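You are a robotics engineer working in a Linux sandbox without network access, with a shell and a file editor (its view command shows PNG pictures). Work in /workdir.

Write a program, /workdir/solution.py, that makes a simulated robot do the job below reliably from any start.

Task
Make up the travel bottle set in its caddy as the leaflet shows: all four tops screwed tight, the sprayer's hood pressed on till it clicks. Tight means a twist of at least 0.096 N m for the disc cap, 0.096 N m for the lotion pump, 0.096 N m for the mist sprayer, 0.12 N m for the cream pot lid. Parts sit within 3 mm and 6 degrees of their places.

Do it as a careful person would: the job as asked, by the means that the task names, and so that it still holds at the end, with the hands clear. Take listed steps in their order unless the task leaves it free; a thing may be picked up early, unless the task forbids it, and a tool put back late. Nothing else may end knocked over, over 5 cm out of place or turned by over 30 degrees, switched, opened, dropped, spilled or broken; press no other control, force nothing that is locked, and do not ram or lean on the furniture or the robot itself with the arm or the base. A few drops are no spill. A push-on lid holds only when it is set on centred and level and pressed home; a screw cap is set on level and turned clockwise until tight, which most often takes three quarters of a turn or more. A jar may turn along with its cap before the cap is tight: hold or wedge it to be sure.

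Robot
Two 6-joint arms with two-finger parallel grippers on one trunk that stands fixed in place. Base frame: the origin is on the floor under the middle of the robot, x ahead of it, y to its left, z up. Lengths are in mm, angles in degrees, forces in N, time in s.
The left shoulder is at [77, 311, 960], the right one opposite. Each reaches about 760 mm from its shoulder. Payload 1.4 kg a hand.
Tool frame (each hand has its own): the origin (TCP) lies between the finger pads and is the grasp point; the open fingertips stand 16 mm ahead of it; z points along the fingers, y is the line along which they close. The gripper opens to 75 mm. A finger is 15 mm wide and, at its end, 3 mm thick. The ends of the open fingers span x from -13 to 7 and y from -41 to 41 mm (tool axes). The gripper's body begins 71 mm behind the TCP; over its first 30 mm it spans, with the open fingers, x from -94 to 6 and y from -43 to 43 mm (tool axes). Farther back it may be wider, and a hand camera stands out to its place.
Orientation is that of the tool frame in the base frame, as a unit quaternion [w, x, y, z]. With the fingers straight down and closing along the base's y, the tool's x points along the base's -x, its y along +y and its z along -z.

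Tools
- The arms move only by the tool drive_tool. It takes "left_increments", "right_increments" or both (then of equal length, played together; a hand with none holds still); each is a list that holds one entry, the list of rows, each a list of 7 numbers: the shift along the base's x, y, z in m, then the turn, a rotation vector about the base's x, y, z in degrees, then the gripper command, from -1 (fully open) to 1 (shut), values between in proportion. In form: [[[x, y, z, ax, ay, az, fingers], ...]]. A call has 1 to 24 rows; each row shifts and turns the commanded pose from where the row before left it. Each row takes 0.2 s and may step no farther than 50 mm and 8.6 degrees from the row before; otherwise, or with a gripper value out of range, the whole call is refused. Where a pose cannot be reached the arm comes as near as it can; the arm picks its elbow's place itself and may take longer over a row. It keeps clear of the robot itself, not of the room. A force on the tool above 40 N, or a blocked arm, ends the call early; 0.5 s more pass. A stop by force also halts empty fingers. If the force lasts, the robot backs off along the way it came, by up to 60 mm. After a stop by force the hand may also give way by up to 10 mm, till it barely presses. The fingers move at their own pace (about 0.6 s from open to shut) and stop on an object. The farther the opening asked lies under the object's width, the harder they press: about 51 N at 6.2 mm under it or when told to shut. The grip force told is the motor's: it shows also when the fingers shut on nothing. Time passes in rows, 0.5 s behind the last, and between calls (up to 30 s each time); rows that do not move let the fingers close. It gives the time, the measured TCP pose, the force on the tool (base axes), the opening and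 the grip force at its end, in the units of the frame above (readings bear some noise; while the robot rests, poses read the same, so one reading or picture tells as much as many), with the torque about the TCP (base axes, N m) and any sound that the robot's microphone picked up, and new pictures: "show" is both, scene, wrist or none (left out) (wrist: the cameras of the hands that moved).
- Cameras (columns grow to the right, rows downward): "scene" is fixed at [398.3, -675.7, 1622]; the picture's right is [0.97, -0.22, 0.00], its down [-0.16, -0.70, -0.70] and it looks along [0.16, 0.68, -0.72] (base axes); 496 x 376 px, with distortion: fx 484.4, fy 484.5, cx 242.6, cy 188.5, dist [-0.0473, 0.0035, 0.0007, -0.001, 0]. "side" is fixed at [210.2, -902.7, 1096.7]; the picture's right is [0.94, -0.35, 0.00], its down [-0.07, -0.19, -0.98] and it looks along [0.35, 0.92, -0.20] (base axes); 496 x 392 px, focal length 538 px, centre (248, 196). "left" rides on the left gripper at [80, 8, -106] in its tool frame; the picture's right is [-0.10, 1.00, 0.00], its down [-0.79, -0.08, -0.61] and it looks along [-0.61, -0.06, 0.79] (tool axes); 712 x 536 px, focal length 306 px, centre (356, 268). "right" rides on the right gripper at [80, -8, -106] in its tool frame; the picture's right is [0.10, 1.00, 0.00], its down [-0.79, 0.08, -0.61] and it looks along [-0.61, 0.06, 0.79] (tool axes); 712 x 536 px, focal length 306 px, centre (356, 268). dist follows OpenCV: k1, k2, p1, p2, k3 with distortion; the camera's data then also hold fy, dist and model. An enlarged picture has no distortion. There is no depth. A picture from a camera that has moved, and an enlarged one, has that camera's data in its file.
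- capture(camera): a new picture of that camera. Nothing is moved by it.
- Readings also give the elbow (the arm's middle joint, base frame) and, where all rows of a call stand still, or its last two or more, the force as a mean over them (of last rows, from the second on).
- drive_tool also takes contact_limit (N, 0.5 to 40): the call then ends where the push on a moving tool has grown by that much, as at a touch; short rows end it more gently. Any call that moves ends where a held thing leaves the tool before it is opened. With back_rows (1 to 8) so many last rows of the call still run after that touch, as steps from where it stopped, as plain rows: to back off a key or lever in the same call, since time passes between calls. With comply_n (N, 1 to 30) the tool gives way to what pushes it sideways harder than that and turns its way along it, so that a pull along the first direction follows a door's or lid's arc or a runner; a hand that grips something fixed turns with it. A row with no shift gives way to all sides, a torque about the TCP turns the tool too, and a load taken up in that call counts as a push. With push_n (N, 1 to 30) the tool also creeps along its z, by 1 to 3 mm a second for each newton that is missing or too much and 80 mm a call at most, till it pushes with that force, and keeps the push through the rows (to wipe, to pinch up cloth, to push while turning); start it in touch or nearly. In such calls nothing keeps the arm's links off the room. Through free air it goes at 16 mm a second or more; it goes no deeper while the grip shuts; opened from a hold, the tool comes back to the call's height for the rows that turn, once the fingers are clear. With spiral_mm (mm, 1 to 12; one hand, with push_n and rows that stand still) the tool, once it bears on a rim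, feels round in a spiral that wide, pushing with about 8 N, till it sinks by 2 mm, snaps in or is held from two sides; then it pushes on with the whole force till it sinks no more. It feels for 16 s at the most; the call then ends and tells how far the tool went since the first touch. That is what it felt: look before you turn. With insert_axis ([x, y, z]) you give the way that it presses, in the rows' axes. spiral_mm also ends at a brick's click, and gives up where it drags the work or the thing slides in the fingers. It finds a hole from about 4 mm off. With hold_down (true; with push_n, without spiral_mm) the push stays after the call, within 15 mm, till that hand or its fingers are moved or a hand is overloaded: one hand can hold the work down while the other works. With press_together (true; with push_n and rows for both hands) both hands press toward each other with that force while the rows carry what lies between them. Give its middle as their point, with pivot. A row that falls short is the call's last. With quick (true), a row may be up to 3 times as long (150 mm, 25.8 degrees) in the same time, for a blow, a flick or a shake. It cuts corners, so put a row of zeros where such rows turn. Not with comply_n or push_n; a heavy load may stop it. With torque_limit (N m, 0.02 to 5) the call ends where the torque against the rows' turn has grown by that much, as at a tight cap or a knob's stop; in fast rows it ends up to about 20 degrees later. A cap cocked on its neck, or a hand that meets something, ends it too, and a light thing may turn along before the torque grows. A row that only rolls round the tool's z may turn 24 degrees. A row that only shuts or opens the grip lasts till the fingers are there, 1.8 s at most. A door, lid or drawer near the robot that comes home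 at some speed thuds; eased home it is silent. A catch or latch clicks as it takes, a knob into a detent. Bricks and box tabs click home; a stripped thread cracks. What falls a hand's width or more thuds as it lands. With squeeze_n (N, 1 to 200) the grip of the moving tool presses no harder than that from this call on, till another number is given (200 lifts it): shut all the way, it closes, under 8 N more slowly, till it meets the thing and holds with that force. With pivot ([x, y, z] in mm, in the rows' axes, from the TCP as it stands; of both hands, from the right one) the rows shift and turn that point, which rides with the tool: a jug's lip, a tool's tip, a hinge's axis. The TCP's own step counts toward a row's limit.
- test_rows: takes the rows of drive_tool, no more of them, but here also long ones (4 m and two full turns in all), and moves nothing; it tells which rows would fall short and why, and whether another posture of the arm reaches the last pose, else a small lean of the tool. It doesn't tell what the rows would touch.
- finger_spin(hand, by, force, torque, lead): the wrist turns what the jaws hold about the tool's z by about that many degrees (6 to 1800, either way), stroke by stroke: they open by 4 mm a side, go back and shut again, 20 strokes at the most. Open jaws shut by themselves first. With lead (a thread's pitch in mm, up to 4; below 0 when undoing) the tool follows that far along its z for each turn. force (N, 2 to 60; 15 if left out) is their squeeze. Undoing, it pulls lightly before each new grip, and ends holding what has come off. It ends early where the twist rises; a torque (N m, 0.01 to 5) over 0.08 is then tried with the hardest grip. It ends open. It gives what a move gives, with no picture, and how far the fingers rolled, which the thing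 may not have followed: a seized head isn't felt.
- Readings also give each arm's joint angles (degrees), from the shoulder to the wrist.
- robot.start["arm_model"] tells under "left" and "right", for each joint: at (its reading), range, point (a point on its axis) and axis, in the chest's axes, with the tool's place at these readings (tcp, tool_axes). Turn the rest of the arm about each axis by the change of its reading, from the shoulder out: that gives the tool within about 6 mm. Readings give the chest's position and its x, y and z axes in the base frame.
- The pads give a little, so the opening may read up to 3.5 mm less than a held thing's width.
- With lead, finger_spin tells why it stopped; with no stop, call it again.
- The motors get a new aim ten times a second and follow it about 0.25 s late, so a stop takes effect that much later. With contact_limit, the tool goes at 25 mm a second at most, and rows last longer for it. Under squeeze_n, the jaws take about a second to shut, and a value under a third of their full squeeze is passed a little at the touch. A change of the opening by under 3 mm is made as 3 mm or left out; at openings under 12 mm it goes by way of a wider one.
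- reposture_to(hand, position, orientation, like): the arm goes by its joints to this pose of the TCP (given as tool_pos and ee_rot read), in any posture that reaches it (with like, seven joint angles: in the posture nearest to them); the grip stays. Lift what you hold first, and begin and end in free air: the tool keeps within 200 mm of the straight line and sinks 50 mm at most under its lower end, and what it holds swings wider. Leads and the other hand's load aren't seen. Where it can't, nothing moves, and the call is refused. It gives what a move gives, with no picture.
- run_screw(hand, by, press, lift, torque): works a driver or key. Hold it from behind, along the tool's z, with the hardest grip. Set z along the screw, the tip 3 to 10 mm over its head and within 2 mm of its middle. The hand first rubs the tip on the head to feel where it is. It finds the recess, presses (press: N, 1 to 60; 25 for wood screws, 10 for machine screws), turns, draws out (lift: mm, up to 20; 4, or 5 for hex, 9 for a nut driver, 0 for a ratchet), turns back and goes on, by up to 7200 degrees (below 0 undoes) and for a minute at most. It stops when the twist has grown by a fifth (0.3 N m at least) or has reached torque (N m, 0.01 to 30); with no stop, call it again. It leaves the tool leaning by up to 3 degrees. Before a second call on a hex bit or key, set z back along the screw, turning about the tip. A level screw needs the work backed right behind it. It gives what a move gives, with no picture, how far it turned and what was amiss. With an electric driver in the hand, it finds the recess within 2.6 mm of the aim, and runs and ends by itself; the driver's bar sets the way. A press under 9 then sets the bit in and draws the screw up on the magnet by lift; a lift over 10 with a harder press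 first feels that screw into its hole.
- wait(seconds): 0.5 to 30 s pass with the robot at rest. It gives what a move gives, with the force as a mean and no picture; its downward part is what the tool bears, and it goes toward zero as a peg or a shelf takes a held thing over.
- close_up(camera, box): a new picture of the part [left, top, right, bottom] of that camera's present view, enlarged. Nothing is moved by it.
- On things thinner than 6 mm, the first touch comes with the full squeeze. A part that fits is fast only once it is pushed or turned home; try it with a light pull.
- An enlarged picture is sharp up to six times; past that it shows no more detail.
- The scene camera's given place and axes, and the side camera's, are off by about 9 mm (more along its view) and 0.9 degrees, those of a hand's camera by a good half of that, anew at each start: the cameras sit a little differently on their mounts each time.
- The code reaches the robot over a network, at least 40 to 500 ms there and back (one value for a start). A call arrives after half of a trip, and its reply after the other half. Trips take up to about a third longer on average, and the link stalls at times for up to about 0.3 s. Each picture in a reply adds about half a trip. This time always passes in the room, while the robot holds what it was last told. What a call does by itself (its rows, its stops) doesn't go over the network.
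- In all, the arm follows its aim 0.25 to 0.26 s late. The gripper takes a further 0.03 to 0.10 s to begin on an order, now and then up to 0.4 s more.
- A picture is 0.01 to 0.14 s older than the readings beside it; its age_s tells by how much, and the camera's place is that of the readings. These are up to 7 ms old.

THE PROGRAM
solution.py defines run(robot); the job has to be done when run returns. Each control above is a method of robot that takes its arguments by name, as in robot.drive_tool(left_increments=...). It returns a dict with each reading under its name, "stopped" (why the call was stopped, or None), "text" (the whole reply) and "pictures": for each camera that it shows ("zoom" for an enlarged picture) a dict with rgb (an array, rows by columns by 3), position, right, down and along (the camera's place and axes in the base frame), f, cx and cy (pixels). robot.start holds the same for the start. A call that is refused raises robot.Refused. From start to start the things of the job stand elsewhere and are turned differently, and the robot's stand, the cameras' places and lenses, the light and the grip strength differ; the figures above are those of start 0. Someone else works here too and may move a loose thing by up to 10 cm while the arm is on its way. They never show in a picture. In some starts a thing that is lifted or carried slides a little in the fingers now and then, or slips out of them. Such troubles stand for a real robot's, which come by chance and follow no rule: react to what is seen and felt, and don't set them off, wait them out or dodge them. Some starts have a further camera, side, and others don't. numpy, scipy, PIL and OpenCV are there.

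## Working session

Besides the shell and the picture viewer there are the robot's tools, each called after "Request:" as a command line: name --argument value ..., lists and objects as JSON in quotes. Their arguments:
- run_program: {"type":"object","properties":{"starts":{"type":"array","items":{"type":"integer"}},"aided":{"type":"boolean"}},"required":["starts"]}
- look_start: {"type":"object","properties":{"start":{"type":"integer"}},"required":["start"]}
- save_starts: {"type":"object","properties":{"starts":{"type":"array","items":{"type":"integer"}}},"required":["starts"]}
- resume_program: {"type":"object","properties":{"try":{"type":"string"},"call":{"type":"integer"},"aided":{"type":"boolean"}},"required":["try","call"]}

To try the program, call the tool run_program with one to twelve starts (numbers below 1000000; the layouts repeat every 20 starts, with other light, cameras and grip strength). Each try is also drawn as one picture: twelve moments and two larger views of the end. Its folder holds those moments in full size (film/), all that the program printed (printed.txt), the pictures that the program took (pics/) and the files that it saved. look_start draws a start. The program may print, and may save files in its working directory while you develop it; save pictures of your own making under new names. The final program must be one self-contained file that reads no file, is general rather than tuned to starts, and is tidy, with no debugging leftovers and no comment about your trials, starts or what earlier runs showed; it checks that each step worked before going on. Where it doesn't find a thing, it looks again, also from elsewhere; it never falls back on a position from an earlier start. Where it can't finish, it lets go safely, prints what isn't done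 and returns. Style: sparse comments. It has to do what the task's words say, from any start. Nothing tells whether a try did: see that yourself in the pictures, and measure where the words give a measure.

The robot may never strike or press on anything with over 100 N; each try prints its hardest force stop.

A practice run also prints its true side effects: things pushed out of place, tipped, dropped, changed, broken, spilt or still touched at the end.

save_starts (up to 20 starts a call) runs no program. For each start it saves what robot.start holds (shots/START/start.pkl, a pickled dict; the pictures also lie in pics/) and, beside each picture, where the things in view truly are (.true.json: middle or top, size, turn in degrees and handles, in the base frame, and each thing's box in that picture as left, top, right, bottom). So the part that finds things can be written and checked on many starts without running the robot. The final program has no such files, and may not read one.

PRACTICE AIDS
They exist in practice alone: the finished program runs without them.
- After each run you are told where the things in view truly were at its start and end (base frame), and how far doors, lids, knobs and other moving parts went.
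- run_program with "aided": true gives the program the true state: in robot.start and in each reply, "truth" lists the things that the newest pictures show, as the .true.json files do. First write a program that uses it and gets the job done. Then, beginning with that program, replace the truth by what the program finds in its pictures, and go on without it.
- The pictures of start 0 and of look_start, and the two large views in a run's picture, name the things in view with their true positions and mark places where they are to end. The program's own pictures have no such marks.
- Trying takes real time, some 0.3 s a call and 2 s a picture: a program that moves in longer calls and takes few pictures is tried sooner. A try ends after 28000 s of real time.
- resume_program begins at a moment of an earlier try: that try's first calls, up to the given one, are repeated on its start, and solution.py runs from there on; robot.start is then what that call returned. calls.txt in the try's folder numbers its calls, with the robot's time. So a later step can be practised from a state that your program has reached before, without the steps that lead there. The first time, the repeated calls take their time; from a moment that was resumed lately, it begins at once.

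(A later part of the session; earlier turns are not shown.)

```bash
cd /workdir && cat src/a_geo.py src/b_models.py
```

```text
"""Makes up the travel bottle set: bottles and pot into the caddy, then the tops and the hood.

The hand cameras are fitted to the edges of the board and of the things on it. That places the
things, shows how a held thing sits in the fingers, and teaches each arm where it truly is.
Lengths are in mm and angles in degrees; poses are 4 x 4 matrices in the base frame.
"""
from functools import cache
from itertools import product, takewhile
from operator import itemgetter
from typing import NamedTuple

import cv2
import numpy as np
from scipy.linalg import block_diag
from scipy.spatial import ConvexHull
from scipy.spatial.transform import Rotation

UP = np.array([0.0, 0.0, 1.0])
first = itemgetter(0)


class Trouble(Exception):
    """A step that has not worked."""


# ---------------------------------------------------------------- poses

def rot(vector):
    return Rotation.from_rotvec(np.array(vector, float), degrees=True).as_matrix()


def rotvec(R):
    return Rotation.from_matrix(R).as_rotvec(degrees=True)


def pose(place=(0, 0, 0), R=None):
    T = np.eye(4)
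    T[:3, 3] = place
    if R is not None:
        T[:3, :3] = R
    return T


def upright(place, yaw=0.0):
    return pose(place, rot(UP * yaw))


def inv(T):
    return pose(-T[:3, :3].T @ T[:3, 3], T[:3, :3].T)


def apply(T, points):
    return np.asarray(points, float) @ T[:3, :3].T + T[:3, 3]


def nudged(T, d):
    """T shifted by d[:3] and turned about its own origin by d[3:]."""
    return pose(T[:3, 3] + d[:3], rot(d[3:]) @ T[:3, :3])


def gap(A, B):
    """The nudge that takes B to A."""
    return np.r_[A[:3, 3] - B[:3, 3], rotvec(A[:3, :3] @ B[:3, :3].T)]


def shifted(T, shift):
    return pose(T[:3, 3] + shift, T[:3, :3])


def turn_about(point, vector):
    R = rot(vector)
    return pose(point - R @ point, R)


def between(A, B, step=20.0, turn=5.0):
    """Even steps from A to B, without A."""
    d = gap(B, A)
    n = int(np.ceil(max(norm(d[:3]) / step, norm(d[3:]) / turn, 0.5)))
    return [nudged(A, d * (k + 1) / n) for k in range(n)]


def yaw_of(T):
    return np.degrees(np.arctan2(T[1, 0] - T[0, 1], T[0, 0] + T[1, 1]))


def heading_of(T):
    """Where a hand points, by the line along which it closes."""
    return np.degrees(np.arctan2(-T[0, 1], T[1, 1]))


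def lean_of(T):
    return np.degrees(np.arccos(np.clip(T[2, 2], -1, 1)))


def wrap(angle, period=360.0):
    return (angle + period / 2) % period - period / 2


def unit(v):
    return v / np.maximum(np.linalg.norm(v, axis=-1, keepdims=True), 1e-9)


def norm(v):
    return float(np.linalg.norm(v))


def grid(*axes):
    return np.stack(np.meshgrid(*axes, indexing='ij'), -1).reshape(-1, len(axes)).astype(float)


# ---------------------------------------------------------------- shapes

class Solid:
    """A convex lump with the name of its colour."""

    def __init__(self, corners, colour):
        self.corners = np.array(corners, float)
        hull = ConvexHull(self.corners)
        self.planes = hull.equations[np.unique(hull.equations.round(3), axis=0, return_index=True)[1]]
        self.faces, self.normals = self.corners[hull.simplices], hull.equations[:, :3]
        self.middle = self.corners.mean(0)
        self.radius = np.linalg.norm(self.corners - self.middle, axis=1).max()
        self.colour = colour

    def distance(self, points):
        return (points @ self.planes[:, :3].T + self.planes[:, 3]).max(-1)

    def skin(self, spacing):
        """Points spread over the surface, and their normals."""
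        a, b, c = self.faces.transpose(1, 0, 2)
        areas = np.cumsum(np.linalg.norm(np.cross(b - a, c - a), axis=1) / 2)
        k = np.arange(max(6, int(areas[-1] / spacing ** 2))) + 0.5
        face = np.searchsorted(areas, k / len(k) * areas[-1])
        s, t = np.sqrt(k * 0.7548777 % 1)[:, None], (k * 0.5698403 % 1)[:, None]
        return a[face] * (1 - s) + b[face] * s * (1 - t) + c[face] * s * t, self.normals[face]


class Shape:
    """Solids, and points on the edges that a camera can see of them.

    An edge point is: place, tangent, radius of its rounding (signed, for the side), the
    direction in which it faces, the least cosine with that direction, and a weight.
    """

    def __init__(self, step=2.5):
        self.step, self.solids, self.edges = step, [], np.zeros((0, 12))

    def points(self, P, T, radius=0.0, facing=(0, 0, 0), cosine=-1.0, weight=1.0):
        rows = np.zeros((len(P), 12))
        rows[:, :3], rows[:, 3:6], rows[:, 6] = P, unit(np.asarray(T, float)), radius
        rows[:, 7:10], rows[:, 10], rows[:, 11] = facing, cosine, weight
        self.edges = np.vstack([self.edges, rows])

    def line(self, a, b, step=None, **options):
        a, b = np.array(a, float), np.array(b, float)
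        n = max(2, int(norm(b - a) / (step or self.step)))
        self.points(a + np.outer((np.arange(n) + 0.5) / n, b - a), b - a, **options)

    def loop(self, corners, **options):
        for a, b in zip(corners, np.roll(corners, -1, axis=0)):
            self.line(a, b, **options)

    def circle(self, r, z):
        a = np.linspace(0, 2 * np.pi, max(16, int(4 * np.pi * r / self.step)), endpoint=False)
        out = np.c_[np.cos(a), np.sin(a), 0 * a]
        return r * out + z * UP, np.cross(UP, out), out

    def ring(self, r, z, **options):
        self.points(*self.circle(r, z)[:2], **options)

    def drum(self, r, z0, z1, colour, rounding=0.0, outline=True):
        """An upright cylinder; its upper rim may be rounded."""
        a = np.linspace(0, 2 * np.pi, 16, endpoint=False)
        levels = (r, z0), (r, z1 - rounding), (r - rounding, z1)
        self.solids.append(Solid([(q * np.cos(t), q * np.sin(t), z) for t in a for q, z in levels], colour))
        for side in (1, -1) if outline else ():
            self.line((0, 0, z0 + 0.5), (0, 0, z1 - max(rounding, 0.5)), step=self.step / 2, radius=side * r)
            if rounding:
                P, tangents, out = self.circle(r - rounding, z1 - rounding)
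                self.points(P, tangents, side * rounding, unit(out + UP), 0.7)

    def crease(self, r, z):
        """The near edge of a flat top."""
        P, tangents, out = self.circle(r, z)
        self.points(P, tangents, 0, unit(out + 0.3 * UP), 0.3, 0.5)

    def block(self, low, high, colour, rounding=0.0, outline=True):
        low, high = np.array(low, float), np.array(high, float)
        middle, half, axes = (low + high) / 2, (high - low) / 2 - rounding, np.eye(3)
        signs = grid((-1, 1), (-1, 1), (-1, 1))
        self.solids.append(Solid([middle + s * (half + rounding * e) for s in signs for e in axes], colour))
        for k in range(3) if outline else ():
            for i, j in grid((-1, 1), (-1, 1)):
                out = i * axes[k - 1] + j * axes[k - 2]
                a, b = middle + (out - axes[k]) * half, middle + (out + axes[k]) * half
                if rounding:
                    for side in (rounding, -rounding):
                        self.line(a, b, radius=side, facing=unit(out), cosine=0.7)
                else:
                    self.line(a, b)

    def label(self, middle, facing, half_width, half_height, colour):
        middle, facing = np.array(middle, float), np.array(facing, float)
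        side = np.cross(UP, facing) * half_width
        corners = np.array([middle + i * side + j * half_height * UP for i, j in ((-1, -1), (1, -1), (1, 1), (-1, 1))])
        self.loop(corners, facing=facing, cosine=0.25)
        self.solids.append(Solid(np.vstack([corners, corners - 0.1 * facing]), colour))

    def finish(self, spacing):
        """Spreads coloured spots over the outside."""
        skins = [s.skin(spacing) for s in self.solids]
        P, N = (np.vstack([skin[k] for skin in skins]) for k in (0, 1))
        colours = np.concatenate([[list(COLOURS).index(s.colour)] * len(skin[0]) for s, skin in zip(self.solids, skins)])
        outside = np.all([s.distance(P + 0.05 * N) > 0 for s in self.solids], axis=0)
        outside &= np.all([s.distance(P + 0.15 * N) > 0 for s in self.solids], axis=0)
        self.spots, self.normals, self.colours = P[outside], N[outside], colours[outside]
        self.corners = np.vstack([s.corners for s in self.solids])
        self.middle = (self.corners.min(0) + self.corners.max(0)) / 2
        return self


def hidden(eye, points, placed_solids, shrink=0.45):
    """Which of the points lie behind one of the solids, given as (pose, solid)."""
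    out = np.zeros(len(points), bool)
    rays = points - eye
    length2 = (rays ** 2).sum(1)
    for T, solid in placed_solids:
        to_middle = apply(T, solid.middle) - eye
        t = np.clip(rays @ to_middle / length2, 0, 1)
        miss2 = ((rays * t[:, None] - to_middle) ** 2).sum(1)
        near = np.flatnonzero((miss2 < (solid.radius - min(shrink, 0)) ** 2) & ~out)
        if len(near):
            normals = solid.planes[:, :3] @ T[:3, :3].T
            outside = normals @ (eye - T[:3, 3]) + solid.planes[:, 3] + shrink
            rate = rays[near] @ normals.T
            cross = -outside / np.where(np.abs(rate) < 1e-9, 1e-9, rate)
            enter = np.where(rate < 0, cross, 0).max(1)
            out[near] = np.maximum(enter, 0) < np.where(rate >= 0, cross, 1).min(1).clip(None, 1)
    return out


# ---------------------------------------------------------------- the things; each stands on its origin

# Against the board: log red/green, log blue/green, log brightness; spread of hue and of brightness.
COLOURS = {
    'grey': (0.0, 0.0, -0.05, 0.035, 0.18), 'table': (0.21, -0.35, 0.3, 0.05, 0.25),
    'wood': (0.32, -0.47, -0.3, 0.06, 0.4), 'green': (-0.42, -0.47, -0.2, 0.07, 0.4),
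    'orange': (0.5, -0.76, -0.1, 0.07, 0.4), 'blue': (-0.45, 0.31, -0.15, 0.06, 0.4),
    'pink': (0.42, 0.09, 0.0, 0.06, 0.4), 'sky': (-0.2, 0.14, 0.1, 0.04, 0.35),
    'white': (0.05, -0.1, 0.42, 0.04, 0.3), 'black': (0.0, -0.02, -1.15, 0.06, 0.3),
    'finger': (0.07, -0.13, -0.9, 0.07, 0.3),
}
WHITE = np.array([-0.04, -0.01, 4.5])  # the board's usual tones
BOARD = (150.0, 260.0, 8.0)
BLOCK_HEIGHT = 65.4
CADDY_FLOOR = 6.0
POCKETS = {'green': (96.0, 22.9, 33.8), 'orange': (32.0, 22.9, 33.8), 'blue': (-32.0, 22.9, 33.8),
           'pot': (-98.0, 26.9, 25.8)}
TUBE, TUBED = 60.0, ('pump', 'sprayer')


def square(x, y, half, z):
    return [(x + i * half, y + j * half, z) for i, j in ((-1, -1), (1, -1), (1, 1), (-1, 1))]


def board_shape():
    s = Shape(6.0)
    s.block((-BOARD[0], -BOARD[1], -BOARD[2]), (BOARD[0], BOARD[1], 0), 'grey', 3.85)
    return s.finish(25)


def block_shape():
    s = Shape(3.5)
    s.block((-19.9, -67.4, 0), (19.9, 67.4, BLOCK_HEIGHT), 'wood')
    return s.finish(10)


def caddy_shape():
    s = Shape(3.0)
    s.block((-40, -135, 0), (40, 135, CADDY_FLOOR), 'wood', 1.5)
    for name, (y, half, top) in POCKETS.items():
        s.loop(square(0, y, half, top))
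        s.loop(square(0, y, half - 3.2, top), weight=0.5)
        for low, high in zip(square(0, y, half, CADDY_FLOOR), square(0, y, half, top)):
            s.line(low, high)
        outer, inner = square(0, y, half, CADDY_FLOOR), square(0, y, half - 4, CADDY_FLOOR)
        for k in range(4):
            foot = np.array([outer[k - 1], outer[k], inner[k - 1], inner[k]])
            s.solids.append(Solid(np.vstack([foot, foot + (top - CADDY_FLOOR) * UP]), 'wood'))
        if name != 'pot':
            s.label((-half - 0.12, y, 19.2), (-1, 0, 0), 20, 6, name)
    return s.finish(9)


def flask_shape(colour, half, shoulder, neck, lip, bore, top, label):
    s = Shape()
    s.block((-half, -half, 0), (half, half, shoulder), colour, 4.3)
    s.drum(neck, shoulder + 1, top - 2, colour)
    s.drum(lip, shoulder, top, colour, outline=False)
    s.ring(lip, top, weight=0.5)
    s.ring(bore, top)
    for facing in np.array([(1, 0, 0), (-1, 0, 0), (0, 1, 0), (0, -1, 0)]):
        s.label(facing * (half + 0.12) + UP * label[0], facing, *label[1:], 'white')
    return s.finish(6)


def bottle_shape(colour):
    return flask_shape(colour, 17.1, 74.5, 8.9, 8.2, 6.4, 88.8, (51.8, 12.6, 9.2))


def pot_shape():
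    return flask_shape('pink', 21.05, 39.9, 17.2, 16.5, 15.0, 50.9, (28.7, 15.1, 7.6))


def cup_shape(colour, r, top, rounding):
    s = Shape()
    s.drum(r, 0, top, colour, rounding)
    s.ring(r, 0)
    return s


def lid_shape():
    s = cup_shape('white', 21.15, 16.4, 1.2)
    s.crease(20.1, 16.4)
    return s.finish(5)


def hood_shape():
    return cup_shape('sky', 13.0, 25.5, 2.0).finish(3.5)


def disc_shape():
    s = cup_shape('black', 12.8, 15, 0)
    s.drum(12.3, 15, 24, 'black', 2.5)
    s.drum(9.5, 24, 24.4, 'green', outline=False)
    s.crease(9.5, 24.4)
    return s.finish(3.5)


def collar_shape():
    s = cup_shape('white', 13.05, 16.6, 1.4)
    for side in (1.6, -1.6):
        s.line((0, 0, -TUBE + 3), (0, 0, -1), radius=side)
        s.points(*s.circle(0, 1.2 - TUBE)[:2], 0.75 * side, -UP, 0.6, 2)
    return s


def pump_shape():
    s = collar_shape()
    s.drum(3.9, 16.6, 27.8, 'white')
    s.drum(8.47, 27.8, 36.2, 'orange', 1.4)
    s.ring(8.47, 27.8)
    s.block((-20, -3, 30), (-7, 3, 36), 'orange', 1.2)
    return s.finish(3.0)


def sprayer_shape():
    s = collar_shape()
    s.drum(9.5, 16.6, 24.3, 'white', 2.0)
    s.drum(5.87, 24.3, 36.2, 'blue', 1.2)
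    s.ring(5.87, 24.3)
    return s.finish(3.0)


# ---------------------------------------------------------------- the hand, in the tool's frame

@cache
def hand_solids(opening):
    """Fingers and body, as far as the hand's own camera sees them."""
    tip = [(x, y, 15.5) for x in (6.5, -7) for y in (-0.3, 2.2)]
    knee = [(x, y, -11) for x in (6.5, -31) for y in (0, 6.5)]
    root = [(x, y, z) for x, z in ((6.5, -54), (6.5, -63), (-72, -54), (-90, -63)) for y in (2.5, 25)]
    fingers = [Solid((np.array(part) + (0, opening / 2, 0)) * (1, side, 1), 'finger')
               for side in (1, -1) for part in (tip + knee, knee + root)]
    return fingers + [Solid(grid((-94, 7), (-47, 47), (-60, -100)), 'finger')]


@cache
def hand_points(opening, camera):
    """Points all over the hand, for keeping it clear of things."""
    fingers, body = hand_solids(opening)[:4], hand_solids(opening)[4]
    wrist = Solid(grid((-85, -5), (-40, 40), (-100, -200)), 'finger')
    eye = Solid(camera + grid((-12, 16), (-13, 13), (-16, 12)), 'finger')
    stalk = Solid(np.vstack([camera + grid((-8, 8), (-10, 10), (-25, -8)), grid((-5,), (-10, 10), (-150, -115))]), 'finger')
    spacings = zip(fingers + [body, wrist, eye, stalk], (4, 8, 4, 8, 12, 25, 8, 15))
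    return np.vstack([part for solid, spacing in spacings for part in (solid.skin(spacing)[0], solid.corners)])


def finger_shape(opening):
    s = Shape(2.0)
    lines = [((6, 2, 14), (6, 6.15, -9.4), 2), ((6.4, 7.4, -14.5), (6.4, 20.57, -46), 2),
             ((6, 0.3, 15.3), (6, 1.5, 15.3), 0.15), ((-10.05, -0.59, 13), (-49.1, 1.63, -30.75), 4)]
    for side in (1, -1):
        for a, b, step in lines if opening > 30 else lines[:3]:
            s.line(*(np.array([a, b]) + (0, opening * 0.5085, 0)) * (1, side, 1), step=step)
    return s
```

```bash
cd /workdir && cat src/c_vision.py
```

```text
# ---------------------------------------------------------------- pictures

class Picture:
    """A pinhole picture. Its camera's pose is kept apart, since that is what gets fitted."""

    def __init__(self, data):
        self.rgb, self.f, self.centre = data['rgb'], data['f'], np.array([data['cx'], data['cy']])
        if data.get('dist') is not None and np.any(data['dist']):
            K = np.array([[data['f'], 0, data['cx']], [0, data.get('fy', data['f']), data['cy']], [0, 0, 1]])
            square_pixels = K.copy()
            square_pixels[1, 1] = self.f
            self.rgb = cv2.undistort(self.rgb, K, np.array(data['dist'], float), None, square_pixels)
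        U, _, V = np.linalg.svd(np.c_[data['right'], data['down'], data['along']])
        self.given = pose(data['position'], U @ V)
        self.size = np.array(self.rgb.shape[1::-1])
        self.smooth = cv2.GaussianBlur(self.rgb.astype('f4'), (0, 0), 0.7)
        logs = np.log(cv2.GaussianBlur(self.smooth, (0, 0), 0.8) + 4)
        self.tones = np.dstack([logs[..., 0] - logs[..., 1], logs[..., 2] - logs[..., 1], logs.mean(2)])
        self.white, self.likeness = None, None

    def project(self, camera, points):
        local = (points - camera[:3, 3]) @ camera[:3, :3]
        depth = np.maximum(local[..., 2:], 1.0)
        return self.centre + self.f * local[..., :2] / depth, local[..., 2]

    def inside(self, pixels, margin=0):
        return ((pixels > margin) & (pixels < self.size - 1 - margin)).all(-1)

    def index(self, pixels):
        whole = np.clip(pixels, 0, self.size - 1).astype(int)
        return whole[..., 1], whole[..., 0]

    def colours(self):
        """The log likelihood of each colour at each pixel."""
        if self.likeness is None:
            red, blue, bright = cv2.split(self.tones - self.white.astype('f4'))
            layers = []
            for r, b, level, hue_spread, spread in COLOURS.values():
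                strength = np.clip((red * r + blue * b) / (r * r + b * b + 1e-6), 0.8, 1.35)
                d2 = ((red - strength * r) ** 2 + (blue - strength * b) ** 2) / hue_spread ** 2
                d2 += ((bright - level) / spread) ** 2
                layers.append(-2.5 * np.log1p(d2 / 4) - 0.5 * np.log(hue_spread * spread / 0.01))
            self.likeness = np.array(layers, 'f4')
        return self.likeness

    def edge_strength(self):
        """The picture's structure tensor, with strong and faint edges brought near each other."""
        gx, gy = (cv2.Sobel(self.smooth, -1, *order, scale=0.125) for order in ((1, 0), (0, 1)))
        tensor = np.dstack([(gx * gx).sum(2), (gx * gy).sum(2), (gy * gy).sum(2)])
        return cv2.GaussianBlur(tensor / (tensor[..., :1] + tensor[..., 2:] + 60), (0, 0), 1.0)

    def nearest_edges(self, camera, points, tangents, reach):
        """For each point: the likeliest edge across it, the direction across, and how far to trust it."""
        pixels = self.project(camera, points)[0]
        along = unit(self.project(camera, points + 0.1 * tangents)[0] - pixels)
        across = np.c_[-along[:, 1], along[:, 0]]
        s = np.arange(-reach - 1.5, reach + 1.51, 0.5)
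        profile = 0
        for shift in (-1.5, 0, 1.5):
            q = (pixels[:, None] + s[None, :, None] * across[:, None] + shift * along[:, None] - 0.5).astype('f4')
            profile = profile + cv2.remap(self.smooth, q[..., 0], q[..., 1], cv2.INTER_LINEAR,
                                          borderMode=cv2.BORDER_REPLICATE) / 3
        slope, s = np.linalg.norm(profile[:, 2:] - profile[:, :-2], axis=2), s[1:-1]
        middle = slope[:, 1:-1]
        peaks = (middle > slope[:, :-2]) & (middle >= slope[:, 2:]) & (middle > 3)
        merit = np.where(peaks, middle / (middle + 15) * np.exp(-(s[1:-1] / reach) ** 2), 0)
        rows, best = np.arange(len(points)), merit.argmax(1) + 1
        a, b, c = (slope[rows, best + k] for k in (-1, 0, 1))
        found = merit.max(1) > 0
        offset = np.where(found, s[best] + 0.25 * (a - c) / np.minimum(a - 2 * b + c, -1e-6), 0)
        return pixels + offset[:, None] * across, across, np.where(found, b / (b + 10), 0)


def outline(eye, shape, T):
    """The shape's edge points as seen from the eye: places, tangents and weights."""
    E, R = shape.edges, T[:3, :3]
    P, tangents, facing, radius = apply(T, E[:, :3]), E[:, 3:6] @ R.T, E[:, 7:10] @ R.T, E[:, 6]
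    view = eye - P
    square_on = view - (view * tangents).sum(1)[:, None] * tangents
    k = np.minimum(np.abs(radius) / np.maximum(np.linalg.norm(square_on, axis=1), 1e-6), 1)[:, None]
    out = np.sign(radius)[:, None] * unit(np.cross(tangents, square_on)) * np.sqrt(1 - k ** 2) + unit(square_on) * k
    seen = np.where(radius != 0, (out * facing).sum(1), (unit(view) * facing).sum(1)) >= E[:, 10]
    return (P + np.abs(radius)[:, None] * out)[seen], tangents[seen], E[seen, 11]


def seek(score, spread, rounds=9, tries=400, seed=0):
    """The nudge with the best score, by a shrinking cloud of random ones, and that score."""
    rng, spread = np.random.default_rng(seed), np.array(spread, float)
    mean, root, best = np.zeros(len(spread)), np.diag(spread), np.zeros(len(spread))
    for _ in range(rounds):
        cloud = np.vstack([best, mean, mean + rng.standard_normal((tries, len(root))) @ root])
        scores = score(cloud)
        elite = cloud[np.argsort(-scores)[:tries // 12]]
        best, mean = elite[0], elite.mean(0)
        root = np.vstack([(elite - mean) * 1.15 / np.sqrt(len(elite)), np.diag(spread) * 0.01])
    return best, scores.max()


def scatter(points, origin, nudges):
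    """The points under each of the nudges about the origin."""
    return (points - origin) @ rot(nudges[:, 3:]).transpose(0, 2, 1) + (origin + nudges[:, :3])[:, None]


# ---------------------------------------------------------------- the scene

# How far a thing may shift and turn, in the axes of what it rides on.
FIXED = (0.01,) * 6
STANDING = (2, 2, 0.02, 0.02, 0.02, 3)
SEATED = (0.6, 0.6, 0.1, 0.1, 0.1, 2)
THREADED = (0.2, 0.2, 1, 0.1, 0.1, 5)
PERCHED = (0.4, 0.4, 1.5, 1, 1, 1)
GRIPPED = (0.4, 0.15, 0.4, 0.2, 0.5, 0.2)
SLIPPED = (5, 0.4, 5, 1, 12, 1)


class Thing:
    """A rigid thing. It rides on its parent, a thing or an arm, give or take its slack.

    Its depth is how far it is sunk into its parent. The last picture showed as many of its edge
    points as its support says, and its match is the share of them that lay on an edge.
    """

    def __init__(self, name, shape, period=0):
        self.name, self.shape, self.period = name, shape, period
        self.local, self.parent, self.slack, self.rest = None, None, STANDING, None
        self.match, self.support, self.depth, self.done = 0.0, 0, 0.0, False

    @property
    def T(self):
        return self.parent.T @ self.local if self.parent else self.local

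    @property
    def place(self):
        return self.T[:3, 3]

    def put(self, T, parent=None, slack=STANDING, depth=0.0):
        self.parent, self.slack, self.rest, self.depth = parent, slack, None, depth
        self.move(T)

    def seat(self, parent, local, slack):
        """Puts it where it has to be on its parent; each fit begins from there."""
        self.parent, self.slack, self.rest, self.local = parent, slack, local, local

    def lose(self):
        self.local, self.parent, self.rest, self.done = None, None, None, False

    @property
    def known(self):
        return all(t.local is not None for t in self.line() if isinstance(t, Thing))

    def move(self, T):
        self.local = inv(self.parent.T) @ T if self.parent else T

    def freedom(self):
        """Its slack, as one nudge in each row."""
        return np.array(self.slack)[:, None] * np.kron(np.eye(2), self.parent.T[:3, :3].T if self.parent else np.eye(3))

    def line(self):
        """This thing and all that it rides on."""
        if isinstance(self.parent, Thing):
            return [self] + self.parent.line()
        return [self, self.parent] if self.parent else [self]

    def solids(self):
        T = self.T
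        return [(T, solid) for solid in self.shape.solids]


class Eye:
    """A camera that stands still."""

    def __init__(self, name, T, shift, turn):
        self.name, self.T, self.spread = name, T, np.diag(np.square([shift] * 3 + [turn] * 3, dtype=float))
        self.white, self.masks = WHITE, []

    @property
    def camera(self):
        return self.T

    def covariance(self):
        return self.spread

    def learn(self, expected, covariance):
        self.spread = covariance + np.diag(np.square([0.3] * 3 + [0.03] * 3))

    def solids(self):
        return self.masks


def rim(out, step=12):
    """Points round the board, so far outside its edge."""
    x, y = BOARD[0] + out, BOARD[1] + out
    along_x, along_y = np.arange(-BOARD[0] + 20, BOARD[0] - 19, step), np.arange(-BOARD[1] + 20, BOARD[1] - 19, step)
    z = (-BOARD[2] if out > 0 else 0,)
    return np.vstack([grid((-x, x), along_y, z), grid(along_x, (-y, y), z)])


class View:
    """A picture by an eye (an arm or a still camera) of the things known so far."""

    def __init__(self, eye, picture, things):
        self.eye, self.picture, self.all = eye, picture, things
        self.tensor, self.picture.white = None, eye.white

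    def freeze(self):
        """Keeps the view usable after its arm has moved on."""
        eye = Eye(self.eye.name, self.eye.camera, 1, 0.2)
        eye.white, eye.masks = self.eye.white, self.eye.solids() + (self.eye.held.solids() if self.eye.held else [])
        self.eye, self.all = eye, [t for t in self.all if not isinstance(t.parent, Arm)]
        return self

    @property
    def things(self):
        return [t for t in self.all if t.known]

    def edges(self, things):
        """The edge points of the things that nothing hides, and whose they are."""
        eye = self.eye.camera[:3, 3]
        parts = [outline(eye, t.shape, t.T) for t in things]
        P, tangents, weights = (np.concatenate([part[k] for part in parts]) for k in range(3))
        owner = np.repeat(np.arange(len(things)), [len(part[0]) for part in parts])
        pixels, depth = self.picture.project(self.eye.camera, P)
        keep = np.flatnonzero(self.picture.inside(pixels, 4) & (depth > 30))
        keep = keep[~hidden(eye, P[keep], self.eye.solids(), -1.2)]
        keep = keep[~hidden(eye, P[keep], [s for t in self.things for s in t.solids()])]
        return P[keep], tangents[keep], weights[keep], owner[keep]

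    def paint(self, without=()):
        """The colour (-1: unknown) and the depth that each pixel should have."""
        camera, picture = self.eye.camera, self.picture
        colour = np.full(picture.size[::-1], -1, 'i4')
        depth = np.full(picture.size[::-1], 1e4, 'f4')
        board = self.all[0]
        table = Solid(grid((-BOARD[0] - 35, BOARD[0] + 35), (-BOARD[1] - 35, BOARD[1] + 35), (-9, -8)), 'table')
        solids = [s for t in self.things[1:] if not any(w in t.line() for w in without) for s in t.solids()]
        solids += self.eye.solids()
        ranges = [1e4 if s.radius > 100 else norm(apply(T, s.middle) - camera[:3, 3]) for T, s in solids]
        order = [(1e4, (board.T, table)), (1e4, board.solids()[0])] + sorted(zip(ranges, solids), key=lambda r: -r[0])
        for far, (T, solid) in order:
            P = apply(T, solid.corners)
            if (picture.project(camera, P)[1] < 20).any():
                P = np.vstack([(P[:, None] * t + P[None] * (1 - t)).reshape(-1, 3) for t in np.linspace(0, 0.5, 10)])
            pixels, z = picture.project(camera, P)
            if (z >= 20).sum() > 3:
                hull = cv2.convexHull(pixels[z >= 20].astype('i4'))
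                cv2.fillConvexPoly(colour, hull, list(COLOURS).index(solid.colour))
                cv2.fillConvexPoly(depth, hull, 0.0 if solid.colour == 'finger' else far)
        return colour, depth

    def balance(self):
        """Takes the board's grey as the white point, where enough of it shows."""
        tones = self.picture.tones[self.paint()[0] == 0]
        tones = tones[np.abs(tones[:, :2] - self.eye.white[:2]).sum(1) < 0.3]
        if len(tones) > 1500:
            self.eye.white = np.median(tones, 0)
        self.picture.white, self.picture.likeness = self.eye.white, None

    def evidence(self, thing, most=400):
        """A function that rates poses (places, turns) of the thing by how well they explain the colours.

        It gives the sum over the spots in view, and the sum that a perfect match would give.
        """
        camera, picture, shape = self.eye.camera, self.picture, thing.shape
        colour, depth = self.paint([thing])
        likeness = picture.colours()
        ground = np.take_along_axis(likeness, np.maximum(colour, 0)[None], 0)[0]
        ground = np.where(colour < 0, np.maximum(likeness.max(0) - 1.5, -4), np.maximum(ground, -4.5))
        ground = np.maximum(ground, likeness[list(COLOURS).index('grey')] - 1)
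        gain = np.clip((likeness - ground) / 2.5, -1, 1)
        every = 1 + len(shape.spots) // most
        spots, normals, colours = shape.spots[::every], shape.normals[::every], shape.colours[::every]
        worth = np.where(colours == list(COLOURS).index('white'), 0.3, 1.0)

        def rate(places, turns):
            sums = []
            for k in range(0, len(places), 1500):
                R = turns[k:k + 1500].transpose(0, 2, 1)
                P = spots @ R + places[k:k + 1500, None]
                pixels, z = picture.project(camera, P)
                rays = camera[:3, 3] - P
                far = np.linalg.norm(rays, axis=2)
                v, u = picture.index(pixels)
                area = np.maximum((normals @ R * rays).sum(2) / far, 0) * worth
                area *= picture.inside(pixels) & (z > 30) & (far < depth[v, u] + 10)
                sums.append(np.c_[(area * gain[colours, v, u]).sum(1), area.sum(1)])
            return np.vstack(sums).T / (worth.sum() / 4)
        return rate

    def share(self, thing):
        """How much of the thing is in view where it is taken to be, and how well that part matches in colour."""
        gain, most = self.evidence(thing)(thing.place[None], thing.T[None, :3, :3])[:, 0]
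        return most, gain / max(most, 1e-3)

    def edge_merit(self, points, tangents, origin):
        """A function that rates nudges of the points by the edges under them."""
        camera, picture = self.eye.camera, self.picture
        if self.tensor is None:
            self.tensor = picture.edge_strength()
        along = unit(picture.project(camera, points + tangents)[0] - picture.project(camera, points)[0])
        a, b = -along[:, 1], along[:, 0]
        pattern = np.c_[a * a - b * b / 2, 3 * a * b, b * b - a * a / 2]

        def rate(nudges):
            v, u = picture.index(picture.project(camera, scatter(points, origin, nudges))[0])
            return (self.tensor[v, u] * pattern).sum(2).mean(1)
        return rate

    def aim(self, goes=1):
        """Moves the eye, within its doubt, to where colours and edges suit the scene best."""
        eye, picture, board = self.eye, self.picture, self.all[0]
        still = [t for t in self.things if eye not in t.line()]
        P, colours = [apply(board.T, rim(out)) for out in (-20, -5, 5, 20)], [0, 0, 1, 1]
        colours = [np.full(len(points), colour) for points, colour in zip(P, colours)]
        P += [apply(t.T, t.shape.spots[::3]) for t in still[1:]]
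        P, colours = np.vstack(P), np.concatenate(colours + [t.shape.colours[::3] for t in still[1:]])
        shown = ~hidden(eye.camera[:3, 3], P, [s for t in self.things[1:] for s in t.solids()])
        P, colours, likeness = P[shown], colours[shown], picture.colours()
        suits = np.clip((likeness - likeness.max(0)) / 2.5, -1, 0) + 0.5
        suits[1] -= 2 * np.clip(suits[0] - suits[1], 0, 1)  # things may hide the board, but no grey lies beside it
        suits[:, self.paint()[1] == 0] = 0
        points, tangents, _, _ = self.edges(still)
        every = 1 + len(points) // 400
        edges = self.edge_merit(points[::every], tangents[::every], eye.T[:3, 3]) if len(points) > 20 else None
        root = np.linalg.cholesky(eye.covariance()).T

        def score(draws):
            pixels, z = picture.project(eye.camera, scatter(P, eye.T[:3, 3], -draws @ root))
            colour = (suits[(colours, *picture.index(pixels))] * (picture.inside(pixels) & (z > 30))).mean(1)
            return 2 * colour + (edges(-draws @ root) if edges else 0) - 0.003 * (draws ** 2).sum(1)
        d = -max((seek(score, [1.3] * 6, 14, 700, seed) for seed in range(goes)), key=lambda found: found[1])[0] @ root
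        eye.T = inv(shifted(turn_about(eye.T[:3, 3], d[3:]), d[:3])) @ eye.T

    def best_near(self, thing, T, reach):
        """The pose near T, within so many times the thing's slack, that colours and edges suit best: (score, pose)."""
        thing.move(T)
        root, middle = reach * thing.freedom(), apply(T, thing.shape.middle) if thing.slack[4] > 1 else T[:3, 3]
        P, tangents, _, _ = self.edges([t for t in self.things if thing in t.line()])
        if len(P) < 12:
            return -9, T
        every = 1 + len(P) // 300
        colours, edges = self.evidence(thing), self.edge_merit(P[::every], tangents[::every], middle)

        def score(draws):
            nudges = draws @ root
            gain = colours(scatter(T[None, :3, 3], middle, nudges)[:, 0], rot(nudges[:, 3:]) @ T[:3, :3])[0]
            return gain + edges(nudges) - 0.01 * (draws ** 2).sum(1)
        draw, merit = seek(score, np.ones(6))
        d = draw @ root
        return merit, shifted(turn_about(middle, d[3:]) @ T, d[:3])

    def snap(self, thing, reach=2.0):
        """Moves the thing to where it suits best. A square one that stands free may be turned any way."""
        T, yaws = thing.T, (0, 22, 45, -22) if thing.period == 90 and thing.parent is None else (0,)
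        thing.move(max((self.best_near(thing, T @ upright((0, 0, 0), yaw), reach) for yaw in yaws), key=first)[1])

    def fit(self, expected, loose, reaches=(5, 3.5, 2.5, 2, 1.5)):
        """Fits the eye, expected at the given pose, and all things to the edges; gives the eye's covariance.

        Things that were left alone keep closer to their last places than the loose ones.
        """
        things, eye, picture = self.things, self.eye, self.picture
        nodes = [eye] + things
        rides = np.array([[node in t.line() for node in nodes] for t in things], float)
        rides[:, 0] -= 1
        roots = [t.freedom() * (1 if t in loose or t.rest is not None else 0.25) for t in things]
        prior = block_diag(*map(np.linalg.inv, [eye.covariance()] + [root.T @ root for root in roots]))
        total = np.r_[gap(eye.T, expected), np.zeros(6 * len(things))]
        for thing in things:
            thing.support, thing.match = 0, 0.0
        for reach in reaches:
            P, tangents, weights, owner = self.edges(things)
            if not len(P):
                return eye.covariance()
            camera, origins = eye.camera, np.array([node.T[:3, 3] for node in nodes])
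            pixels, depth = picture.project(camera, P)
            target, across, trust = picture.nearest_edges(camera, P, tangents, reach)
            depthwise = -(across * (pixels - picture.centre)).sum(1) / picture.f
            slope = (np.c_[across, depthwise] * (picture.f / depth)[:, None]) @ camera[:3, :3].T
            lever = np.radians(np.cross(P[:, None] - origins, slope[:, None]))
            J = (np.concatenate([slope[:, None] + 0 * lever, lever], 2) * rides[owner][:, :, None]).reshape(len(P), -1)
            miss, step = ((pixels - target) * across).sum(1), np.zeros(len(prior))
            trust *= weights / (0.6 + (0.25 * picture.f / depth) ** 2) * (1.5 / reach) ** 2
            for _ in range(4):
                w = trust / (1 + ((miss + J @ step) * 3.5 / reach) ** 2)
                H = prior + J.T @ (J * w[:, None])
                step = -np.linalg.solve(H, J.T @ (w * miss) + prior @ total)
            total += step
            poses = [nudged(t.T, step[6 * k + 6:6 * k + 12]) for k, t in enumerate(things)]
            for thing, local in zip(things, [inv(t.parent.T) @ T if t.parent else T for t, T in zip(things, poses)]):
                thing.local = local
            eye.T = nudged(eye.T, step[:6])
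        close = (np.abs(miss + J @ step) < 0.65 * reach) & (trust > 0)
        for k, thing in enumerate(things):
            thing.support = int((owner == k).sum())
            thing.match = close[owner == k].sum() / max(thing.support, 1)
        return np.linalg.inv(H)[:6, :6]

    def match(self):
        """How well the last fit suited all that the eye does not carry."""
        still = [t for t in self.things if self.eye not in t.line()]
        return (sum(t.match * t.support for t in still) + 14) / (sum(t.support for t in still) + 20)

    def state(self):
        return self.eye.T, [(t.local, t.match, t.support) for t in self.all]

    def restore(self, state):
        self.eye.T = state[0]
        for thing, was in zip(self.all, state[1]):
            thing.local, thing.match, thing.support = was
```

```bash
cd /workdir && cat src/d_arm.py src/e_scene.py
```

```text
# ---------------------------------------------------------------- the arms

UPPER_ARM, FOREARM, WRIST_LINK, WRIST_TO_TOOL = 264.0, 252.2, 73.9, np.array([44.6, 0.0, 166.1])
LOWEST = np.array([-140, -50, 36, -82, -80, -112])  # the elbow is kept well bent
HIGHEST = np.array([140, 110, 165, 82, 80, 112])
FRICTION = np.array([0.11, 0.47, 0.03, 0.14, 0.18, 0.13])  # degrees by which a joint trails
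STIFFNESS = np.radians([80, 80, 80, 10, 10, 10])  # N m per degree


def hand_turn(heading, tilt):
    """Fingers down, then tilted forward and headed; they close level."""
    return rot(UP * heading) @ rot((0, -tilt, 0)) @ np.diag([-1.0, 1.0, -1.0])


def posture(shoulder, T):
    """Joint angles, joint axes and a point on each, for a pose of the tool."""
    R = T[:3, :3]
    wrist = T[:3, 3] - R @ WRIST_TO_TOOL
    heading = np.arctan2(wrist[1] - shoulder[1], wrist[0] - shoulder[0])
    out = np.array([np.cos(heading), np.sin(heading), 0])
    side = np.array([-out[1], out[0], 0])
    link = unit(R[:, 2] - R[:, 2] @ side * side)
    knuckle, hinge = wrist - WRIST_LINK * link, shoulder + 20 * out
    r, z = (knuckle - hinge) @ out, (knuckle - hinge)[2]
    bend = np.arccos(np.clip((r * r + z * z - UPPER_ARM ** 2 - FOREARM ** 2) / (2 * UPPER_ARM * FOREARM), -1, 1))
    rise = np.arctan2(z, r) + np.arctan2(FOREARM * np.sin(bend), UPPER_ARM + FOREARM * np.cos(bend))
    elbow = hinge + UPPER_ARM * (np.cos(rise) * out + np.sin(rise) * UP)
    pitch, swing = np.arctan2(link @ out, -link[2]), np.cross(link, side)
    angles = np.degrees([heading, np.pi / 2 - rise, bend, np.pi / 2 + rise - bend - pitch,
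                         np.arcsin(R[:, 2] @ side), np.arctan2(R[:, 1] @ swing, -R[:, 0] @ swing)])
    angles += (0, 0, 13.8, -13.8, 0, 0)
    return angles, np.array([UP, side, side, side, swing, R[:, 2]]), np.array([shoulder, hinge, elbow, knuckle, wrist, wrist])


def bent(T, axes, points, angles):
    for R, point in zip(rot(axes * angles[:, None])[::-1], points[::-1]):
        T = pose(point - R @ point, R) @ T
    return T


def levers(place, axes, points):
    """Takes a force (N) and a torque (N m) at the place to the joints' torques."""
    return np.c_[np.cross(axes, place - points) / 1000, axes]


class Arm:
    """One arm with its camera. T is where the tool truly is, by a model of how the readings err.

    The model's terms: joint offsets, the base's pose, sag, backlash, the tool's pose, and a rest
    that fades as the arm moves on.
    """

    USUAL = np.r_[np.zeros(12), 0.03, 0.18, 0.31, 0.2, -0.13, -0.08, np.zeros(12)]
    SPREAD = np.r_[0.7, 1.2, 1.5, 3.5, 1.8, 3, 25, 25, 25, 0.6, 0.6, 1.5, 0.04, 0.1, 0.12, 0.4, 0.03, 0.04,
                   2, 1, 2.5, 0.3, 0.3, 0.3, 0.5, 0.5, 0.5, 0.1, 0.1, 0.1]

    def __init__(self, robot, name):
        self.robot, self.name, self.sign = robot, name, 1 if name == 'left' else -1
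        self.shoulder = np.array(robot.start['chest position']) + (60, 300 * self.sign, 0)
        self.terms, self.terms_cov = self.USUAL.copy(), np.diag(self.SPREAD ** 2)
        self.play, self.reading, self.held, self.heard = np.zeros(6), None, None, ''
        self.white = WHITE
        self.note(robot.start)
        self.mount = self.given_mount = inv(self.reading) @ Picture(robot.start['pictures'][name]).given
        self.grip, self.command = self.opening, self.reading
        self.lead, self.droop = np.zeros(6), np.zeros(6)

    @property
    def camera(self):
        return self.T @ self.mount

    def solids(self):
        return [(self.T, solid) for solid in hand_solids(round(self.opening))]

    def points(self, opening=None):
        return hand_points(round(self.opening if opening is None else opening), tuple(self.mount[:3, 3].round()))

    def model(self, reading, play):
        """The true pose for a reading, and its slope in the model's terms."""
        _, axes, points = posture(self.shoulder, reading)
        place, x = reading[:3, 3], self.terms
        weights = [((points[1] + points[2]) / 2, 1.0), ((points[2] + points[3]) / 2, 0.8),
                   ((points[3] + points[4]) / 2, 0.4), (0.55 * points[4] + 0.45 * place, 1.0)]
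        load = np.array([sum(np.cross(at - points[j], -0.00981 * mass * UP) @ axes[j] for at, mass in weights[j - 1:])
                         for j in range(1, 5)])
        offsets = x[:6] + np.r_[0, load * x[12:16], 0] + (play[0] * x[16], 0, 0, 0, play[4] * x[17], 0)
        T = bent(reading @ pose(x[18:21], rot(x[21:24])), axes, points, offsets)
        T = nudged(shifted(turn_about(self.shoulder, x[9:12]) @ T, x[6:9]), x[24:])
        J = np.vstack([np.radians(np.cross(axes, place - points)).T, axes.T])
        base = np.eye(6)
        base[:3, 3:] = np.radians(np.cross(np.eye(3), place - self.shoulder)).T
        return T, np.c_[J, base, J[:, 1:5] * load, (J * play)[:, [0, 4]], np.kron(np.eye(2), T[:3, :3]), np.eye(6)]

    def reading_for(self, T, play=None, rounds=3):
        reading = nudged(T, gap(self.reading, self.T))
        for _ in range(rounds):
            reading = nudged(reading, gap(T, self.model(reading, self.play if play is None else play)[0]))
        return reading

    def played(self, play, a, b):
        return np.clip(play + (posture(self.shoulder, b)[0] - posture(self.shoulder, a)[0]) / 0.15, -1, 1)

    def room(self, T):
        """Degrees to the nearest joint's limit at this pose; below 0 it is out of reach."""
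        angles = posture(self.shoulder, self.reading_for(T, rounds=1))[0]
        return min((angles - LOWEST).min(), (HIGHEST - angles).min())

    def covariance(self):
        return self.slope @ self.terms_cov @ self.slope.T

    def loosen(self, keep, extra=0.0):
        self.terms[24:] *= keep
        self.terms_cov[24:] *= keep
        self.terms_cov[:, 24:] *= keep
        self.terms_cov[24:, 24:] += np.diag(self.SPREAD[24:] ** 2 * (1 - keep ** 2 + extra ** 2))

    def learn(self, expected, covariance):
        """Takes T, as a picture has placed it, into the model."""
        seen, before = self.T, self.covariance()
        gain = self.terms_cov @ self.slope.T @ np.linalg.inv(before)
        for _ in range(3):
            self.terms += gain @ gap(seen, self.model(self.reading, self.play)[0])
        self.terms_cov -= gain @ (before - covariance) @ gain.T
        self.terms_cov = (self.terms_cov + self.terms_cov.T) / 2
        self.loosen(1.0, 0.3)
        self.T, self.slope = self.model(self.reading, self.play)

    def note(self, reply):
        w, x, y, z = reply[self.name + '_ee_rot']
        reading = pose(reply[self.name + '_tool_pos'], Rotation.from_quat([x, y, z, w]).as_matrix())
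        if self.reading is not None:
            d = gap(reading, self.reading)
            self.play = self.played(self.play, self.reading, reading)
            self.loosen(np.exp(-(norm(d[:3]) + 3 * norm(d[3:])) / 120))
        self.reading, self.opening = reading, reply[self.name + '_opening']
        self.twist, self.heard = reply[self.name + '_ft_torque'][2], str(reply.get('heard') or '')
        self.T, self.slope = self.model(reading, self.play)

    def picture(self):
        """A picture by the hand's camera, once the arm has come to rest."""
        for _ in range(4):
            picture = Picture(self.robot.capture(camera=self.name)['pictures'][self.name])
            d = gap(picture.given, self.reading @ self.given_mount)
            if norm(d[:3]) < 1.2 and norm(d[3:]) < 0.3:
                break
            self.note(self.robot.wait(seconds=0.5))
        return picture

    def lag(self):
        """How far each joint is held back from its command, beyond friction and droop."""
        lag = posture(self.shoulder, self.command)[0] - posture(self.shoulder, self.reading)[0]
        return lag - self.lead * FRICTION - self.droop

    def drive(self, commands, **options):
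        fingers = float(np.clip(1 - self.grip / 37.5, -1, 1))
        stops = [self.command] + commands
        commands = [T for a, b in zip(stops, commands) for T in between(a, b, 45, 8)] + commands[-1:] * 2
        for k in range(0, len(commands), 24):
            part = commands[k:k + 24]
            rows = [[*map(float, gap(b, a) / (1000, 1000, 1000, 1, 1, 1)), fingers]
                    for a, b in zip([self.command] + part, part)]
            try:
                reply = self.robot.drive_tool(**{self.name + '_increments': [rows]}, **options)
            except self.robot.Refused as refusal:
                return str(refusal)
            self.note(reply)
            self.command = part[-1]
            if reply['stopped'] or 'out of reach' in reply['text']:
                self.command, self.lead = self.reading, np.zeros(6)
                return reply['stopped'] or 'out of reach'
        return None

    def follow(self, path, push=None):
        """Moves the tool through true poses, exerting a force and torque at each if given."""
        commands, reading, play = [], self.reading, self.play
        for k, T in enumerate(path):
            before = posture(self.shoulder, reading)[0]
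            play = self.played(play, reading, self.reading_for(T, play, 1))
            reading = self.reading_for(T, play)
            angles, axes, points = posture(self.shoulder, reading)
            self.lead = np.clip(self.lead + (angles - before) / 0.08, -1, 1)
            offsets = self.lead * FRICTION + self.droop
            if push is not None:
                offsets = offsets + levers(reading[:3, 3], axes, points) @ push[k] / STIFFNESS
            commands.append(bent(reading, axes, points, offsets))
        return self.drive(commands)

    def glide(self, path):
        """Moves through free air, which shows how the arm droops."""
        stopped = self.follow(path)
        if stopped:
            raise Trouble(f'the {self.name} arm was stopped: {stopped}')
        if np.abs(self.lag()).max() < 1.5:
            self.droop = self.droop + 0.5 * self.lag()

    def settle(self, T, shift=0.8, turn=0.6, tries=6):
        for _ in range(tries):
            d = gap(T, self.T)
            if norm(d[:3] * (1, 1, 0.6)) < shift and norm(d[3:]) < turn:
                break
            self.glide(between(self.T, T, 10, 3))

    def fingers(self, opening, squeeze=None):
        self.grip = opening
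        self.drive([self.command] * (4 if squeeze else 1), **({'squeeze_n': squeeze} if squeeze else {}))

    def relax(self):
        """Takes the load off what the hand touches."""
        self.follow([self.T])


# ---------------------------------------------------------------- finding things

class Scene:
    """The robot and what it knows of the things."""

    def __init__(self, robot):
        self.robot = robot
        self.left, self.right = self.arms = Arm(robot, 'left'), Arm(robot, 'right')
        self.things = [
            Thing('board', board_shape(), 180), Thing('caddy', caddy_shape(), 360), Thing('block', block_shape(), 180),
            *(Thing(colour, bottle_shape(colour), 90) for colour in ('green', 'orange', 'blue')),
            Thing('pot', pot_shape(), 90), Thing('disc', disc_shape()),
            Thing('lid', lid_shape()), Thing('hood', hood_shape()),
            Thing('sprayer', sprayer_shape()), Thing('pump', pump_shape(), 360)]
        self.named = {t.name: t for t in self.things}
        self.board, self.caddy, self.block = self.things[:3]

    def look(self, arm, *things):
        """Takes a picture and fits the scene to it. The things named may have shifted a little."""
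        view, expected = View(arm, arm.picture(), self.things), arm.T
        for thing in self.things:
            if thing.rest is not None:
                thing.local = thing.rest
        before, doubt = view.state(), arm.terms_cov.copy()
        for again in (False, True):
            view.balance()
            spread = np.sqrt(np.diag(arm.covariance()))
            if spread[:3].max() > 1.3 or spread[3:].max() > 0.35:
                view.aim(3 if spread[:3].max() > 10 or again else 1)
                view.balance()
            covariance = view.fit(expected, things)
            for thing in things:
                if thing.support > 40 and thing.match < 0.7:
                    fitted, least = view.state(), max(thing.match + 0.1, 0.68)
                    view.snap(thing)
                    other = view.fit(expected, things)
                    if thing.match > least:
                        covariance = other
                    else:
                        view.restore(fitted)
            if view.match() > (0.65 if again else 0.55):
                for thing, (local, _, _) in zip(self.things, before[1]):
                    if thing.match < 0.5:
                        thing.local = local
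                arm.learn(expected, covariance)
                return view
            say('      poor look %.2f' % view.match())
            if not again:
                ratings = view.state()[1]
                arm.loosen(1.0, 6)
            view.restore((expected, [(was[0], *rating[1:]) for was, rating in zip(before[1], ratings)]))
        arm.terms_cov = doubt
        return view

    def find_board(self):
        """Finds the grey board on the wooden table in the overhead picture. Gives whether it was found."""
        picture = Picture(self.robot.capture(camera='scene')['pictures']['scene'])
        hue = cv2.GaussianBlur(picture.tones[..., :2], (0, 0), 1.5) - WHITE[:2]
        grey = np.exp(-(hue ** 2).sum(2) / 0.04) - np.exp(-((hue - (0.27, -0.45)) ** 2).sum(2) / 0.08)

        def score(draws, out):
            nudges = np.c_[draws[:, :3], 0 * draws[:, :2], draws[:, 3]]
            total = 0
            for side in (-1, 1):
                pixels = picture.project(picture.given, scatter(rim(side * out, 30), np.zeros(3), nudges))[0]
                total = total - side * (grey[picture.index(pixels)] * picture.inside(pixels)).mean(1) / 2
            return total
        places = grid(range(380, 780, 20), range(-400, 401, 20), range(660, 860, 40), range(-40, 41, 5))
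        best = places[np.concatenate([score(part, 20) for part in np.array_split(places, 20)]).argmax()]
        best = best + seek(lambda d: score(best + d, 12) + score(best + d, 5), (15, 15, 25, 3))[0]
        say('board', best, score(best[None], 10))
        if score(best[None], 10)[0] < 0.35:
            return False
        self.board.put(upright(best[:3], best[3]), None, FIXED)
        return True

    def ground(self, places):
        """The height of the board, or of the table beside it, under the places."""
        on = (np.abs(apply(inv(self.board.T), places)[..., :2]) < BOARD[:2]).all(-1)
        return self.board.place[2] - BOARD[2] * ~on

    def search(self, views, thing):
        """Searches the views for the thing, standing anywhere. Gives whether it was found."""
        if thing.name in TUBED:
            places = apply(self.block.T, grid((0,), range(-60, 61, 2), (BLOCK_HEIGHT,)))
        else:
            step = 10 if thing in (self.caddy, self.block) else 6
            places = apply(self.board.T, grid(range(-190, 191, step), range(-330, 331, step), (0,)))
            places[:, 2] = self.ground(places)
        for other in self.things[3:]:
            if other is not thing and other.known:
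                places = places[np.linalg.norm(places - other.place, axis=1) > 20]
        reach = {'caddy': 60, 'block': 60, 'pump': 0}.get(thing.name, thing.period / 2)
        yaws = yaw_of(self.board.T) + (np.arange(-reach, reach, 10 if reach == 60 else 30) if reach else np.zeros(1))
        rates, best = [view.evidence(thing, 200) for view in views], (-1, None)
        for yaw in yaws:
            turns = np.tile(rot(UP * yaw), (len(places), 1, 1))
            gain = sum(rate(places, turns)[0] for rate in rates)
            if gain.max() > best[0]:
                best = gain.max(), upright(places[gain.argmax()], yaw)
        say('   search', thing.name, '%.2f' % best[0], apply(inv(self.board.T), best[1][:3, 3]) + (575, 25, 0))
        if best[0] < 0.4:
            return False
        thing.put(best[1], *((self.block, STANDING, TUBE) if thing.name in TUBED else ()))
        clearest = views[np.argmax([rate(best[1][None, :3, 3], best[1][None, :3, :3])[0][0] for rate in rates])]
        clearest.snap(thing, 2.5)
        return True

    def find_nozzle(self, views, reach=180):
        """Turns the pump about its axis to where it suits the views best."""
        pump = self.named['pump']
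        T, rates, scores = pump.T, [view.evidence(pump, 2000) for view in views], []
        for yaw in range(-reach, reach, 6):
            pump.move(T @ upright((0, 0, 0), yaw))
            score = sum(rate(pump.place[None], pump.T[None, :3, :3])[0, 0] for rate in rates) - abs(yaw) / reach / 10
            for view in views:
                P, tangents, _, _ = view.edges([pump])
                if len(P):
                    score += view.edge_merit(P, tangents, pump.place)(np.zeros((1, 6)))[0] * len(P) / 20
            scores.append((score, pump.T))
        pump.move(max(scores, key=first)[1])

    def find_mount(self, arm):
        """Finds where the camera sits on the hand, from the outline of the fingers. Gives whether they were seen."""
        eye = Eye(arm.name, arm.mount, 6, 0.35)
        for opening in (75, 0):
            arm.fingers(opening)
            picture, expected = Picture(self.robot.capture(camera=arm.name)['pictures'][arm.name]), eye.T
            if opening:
                P = grid((6,), range(-75, 76, 2), range(-45, 40, 2))
                hand = [(np.eye(4), solid) for solid in hand_solids(opening)]
                inside, near = (hidden(eye.T[:3, 3], P, hand, margin) for margin in (-0.1, -9))
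                P, sides = P[near], np.where(inside[near], 1 / inside.sum(), -1 / (near & ~inside).sum())
                dark = -np.clip(picture.tones[..., 2], 3.9, 4.6)

                def score(shifts):
                    return dark[picture.index(picture.project(eye.T, P - shifts[:, None])[0])] @ sides
                eye.T = shifted(eye.T, seek(score, (7, 7, 7))[0])
            fingers = Thing('fingers', finger_shape(opening))
            fingers.put(np.eye(4), None, FIXED)
            eye.learn(expected, View(eye, picture, [fingers]).fit(expected, [fingers], (7, 5, 4, 3, 2, 2)))
            say('fingers', arm.name, opening, '%.2f' % fingers.match, eye.T[:3, 3])
            if fingers.match < 0.7:
                return False
        arm.mount, arm.given_mount = eye.T, inv(arm.reading) @ picture.given
        return True
```

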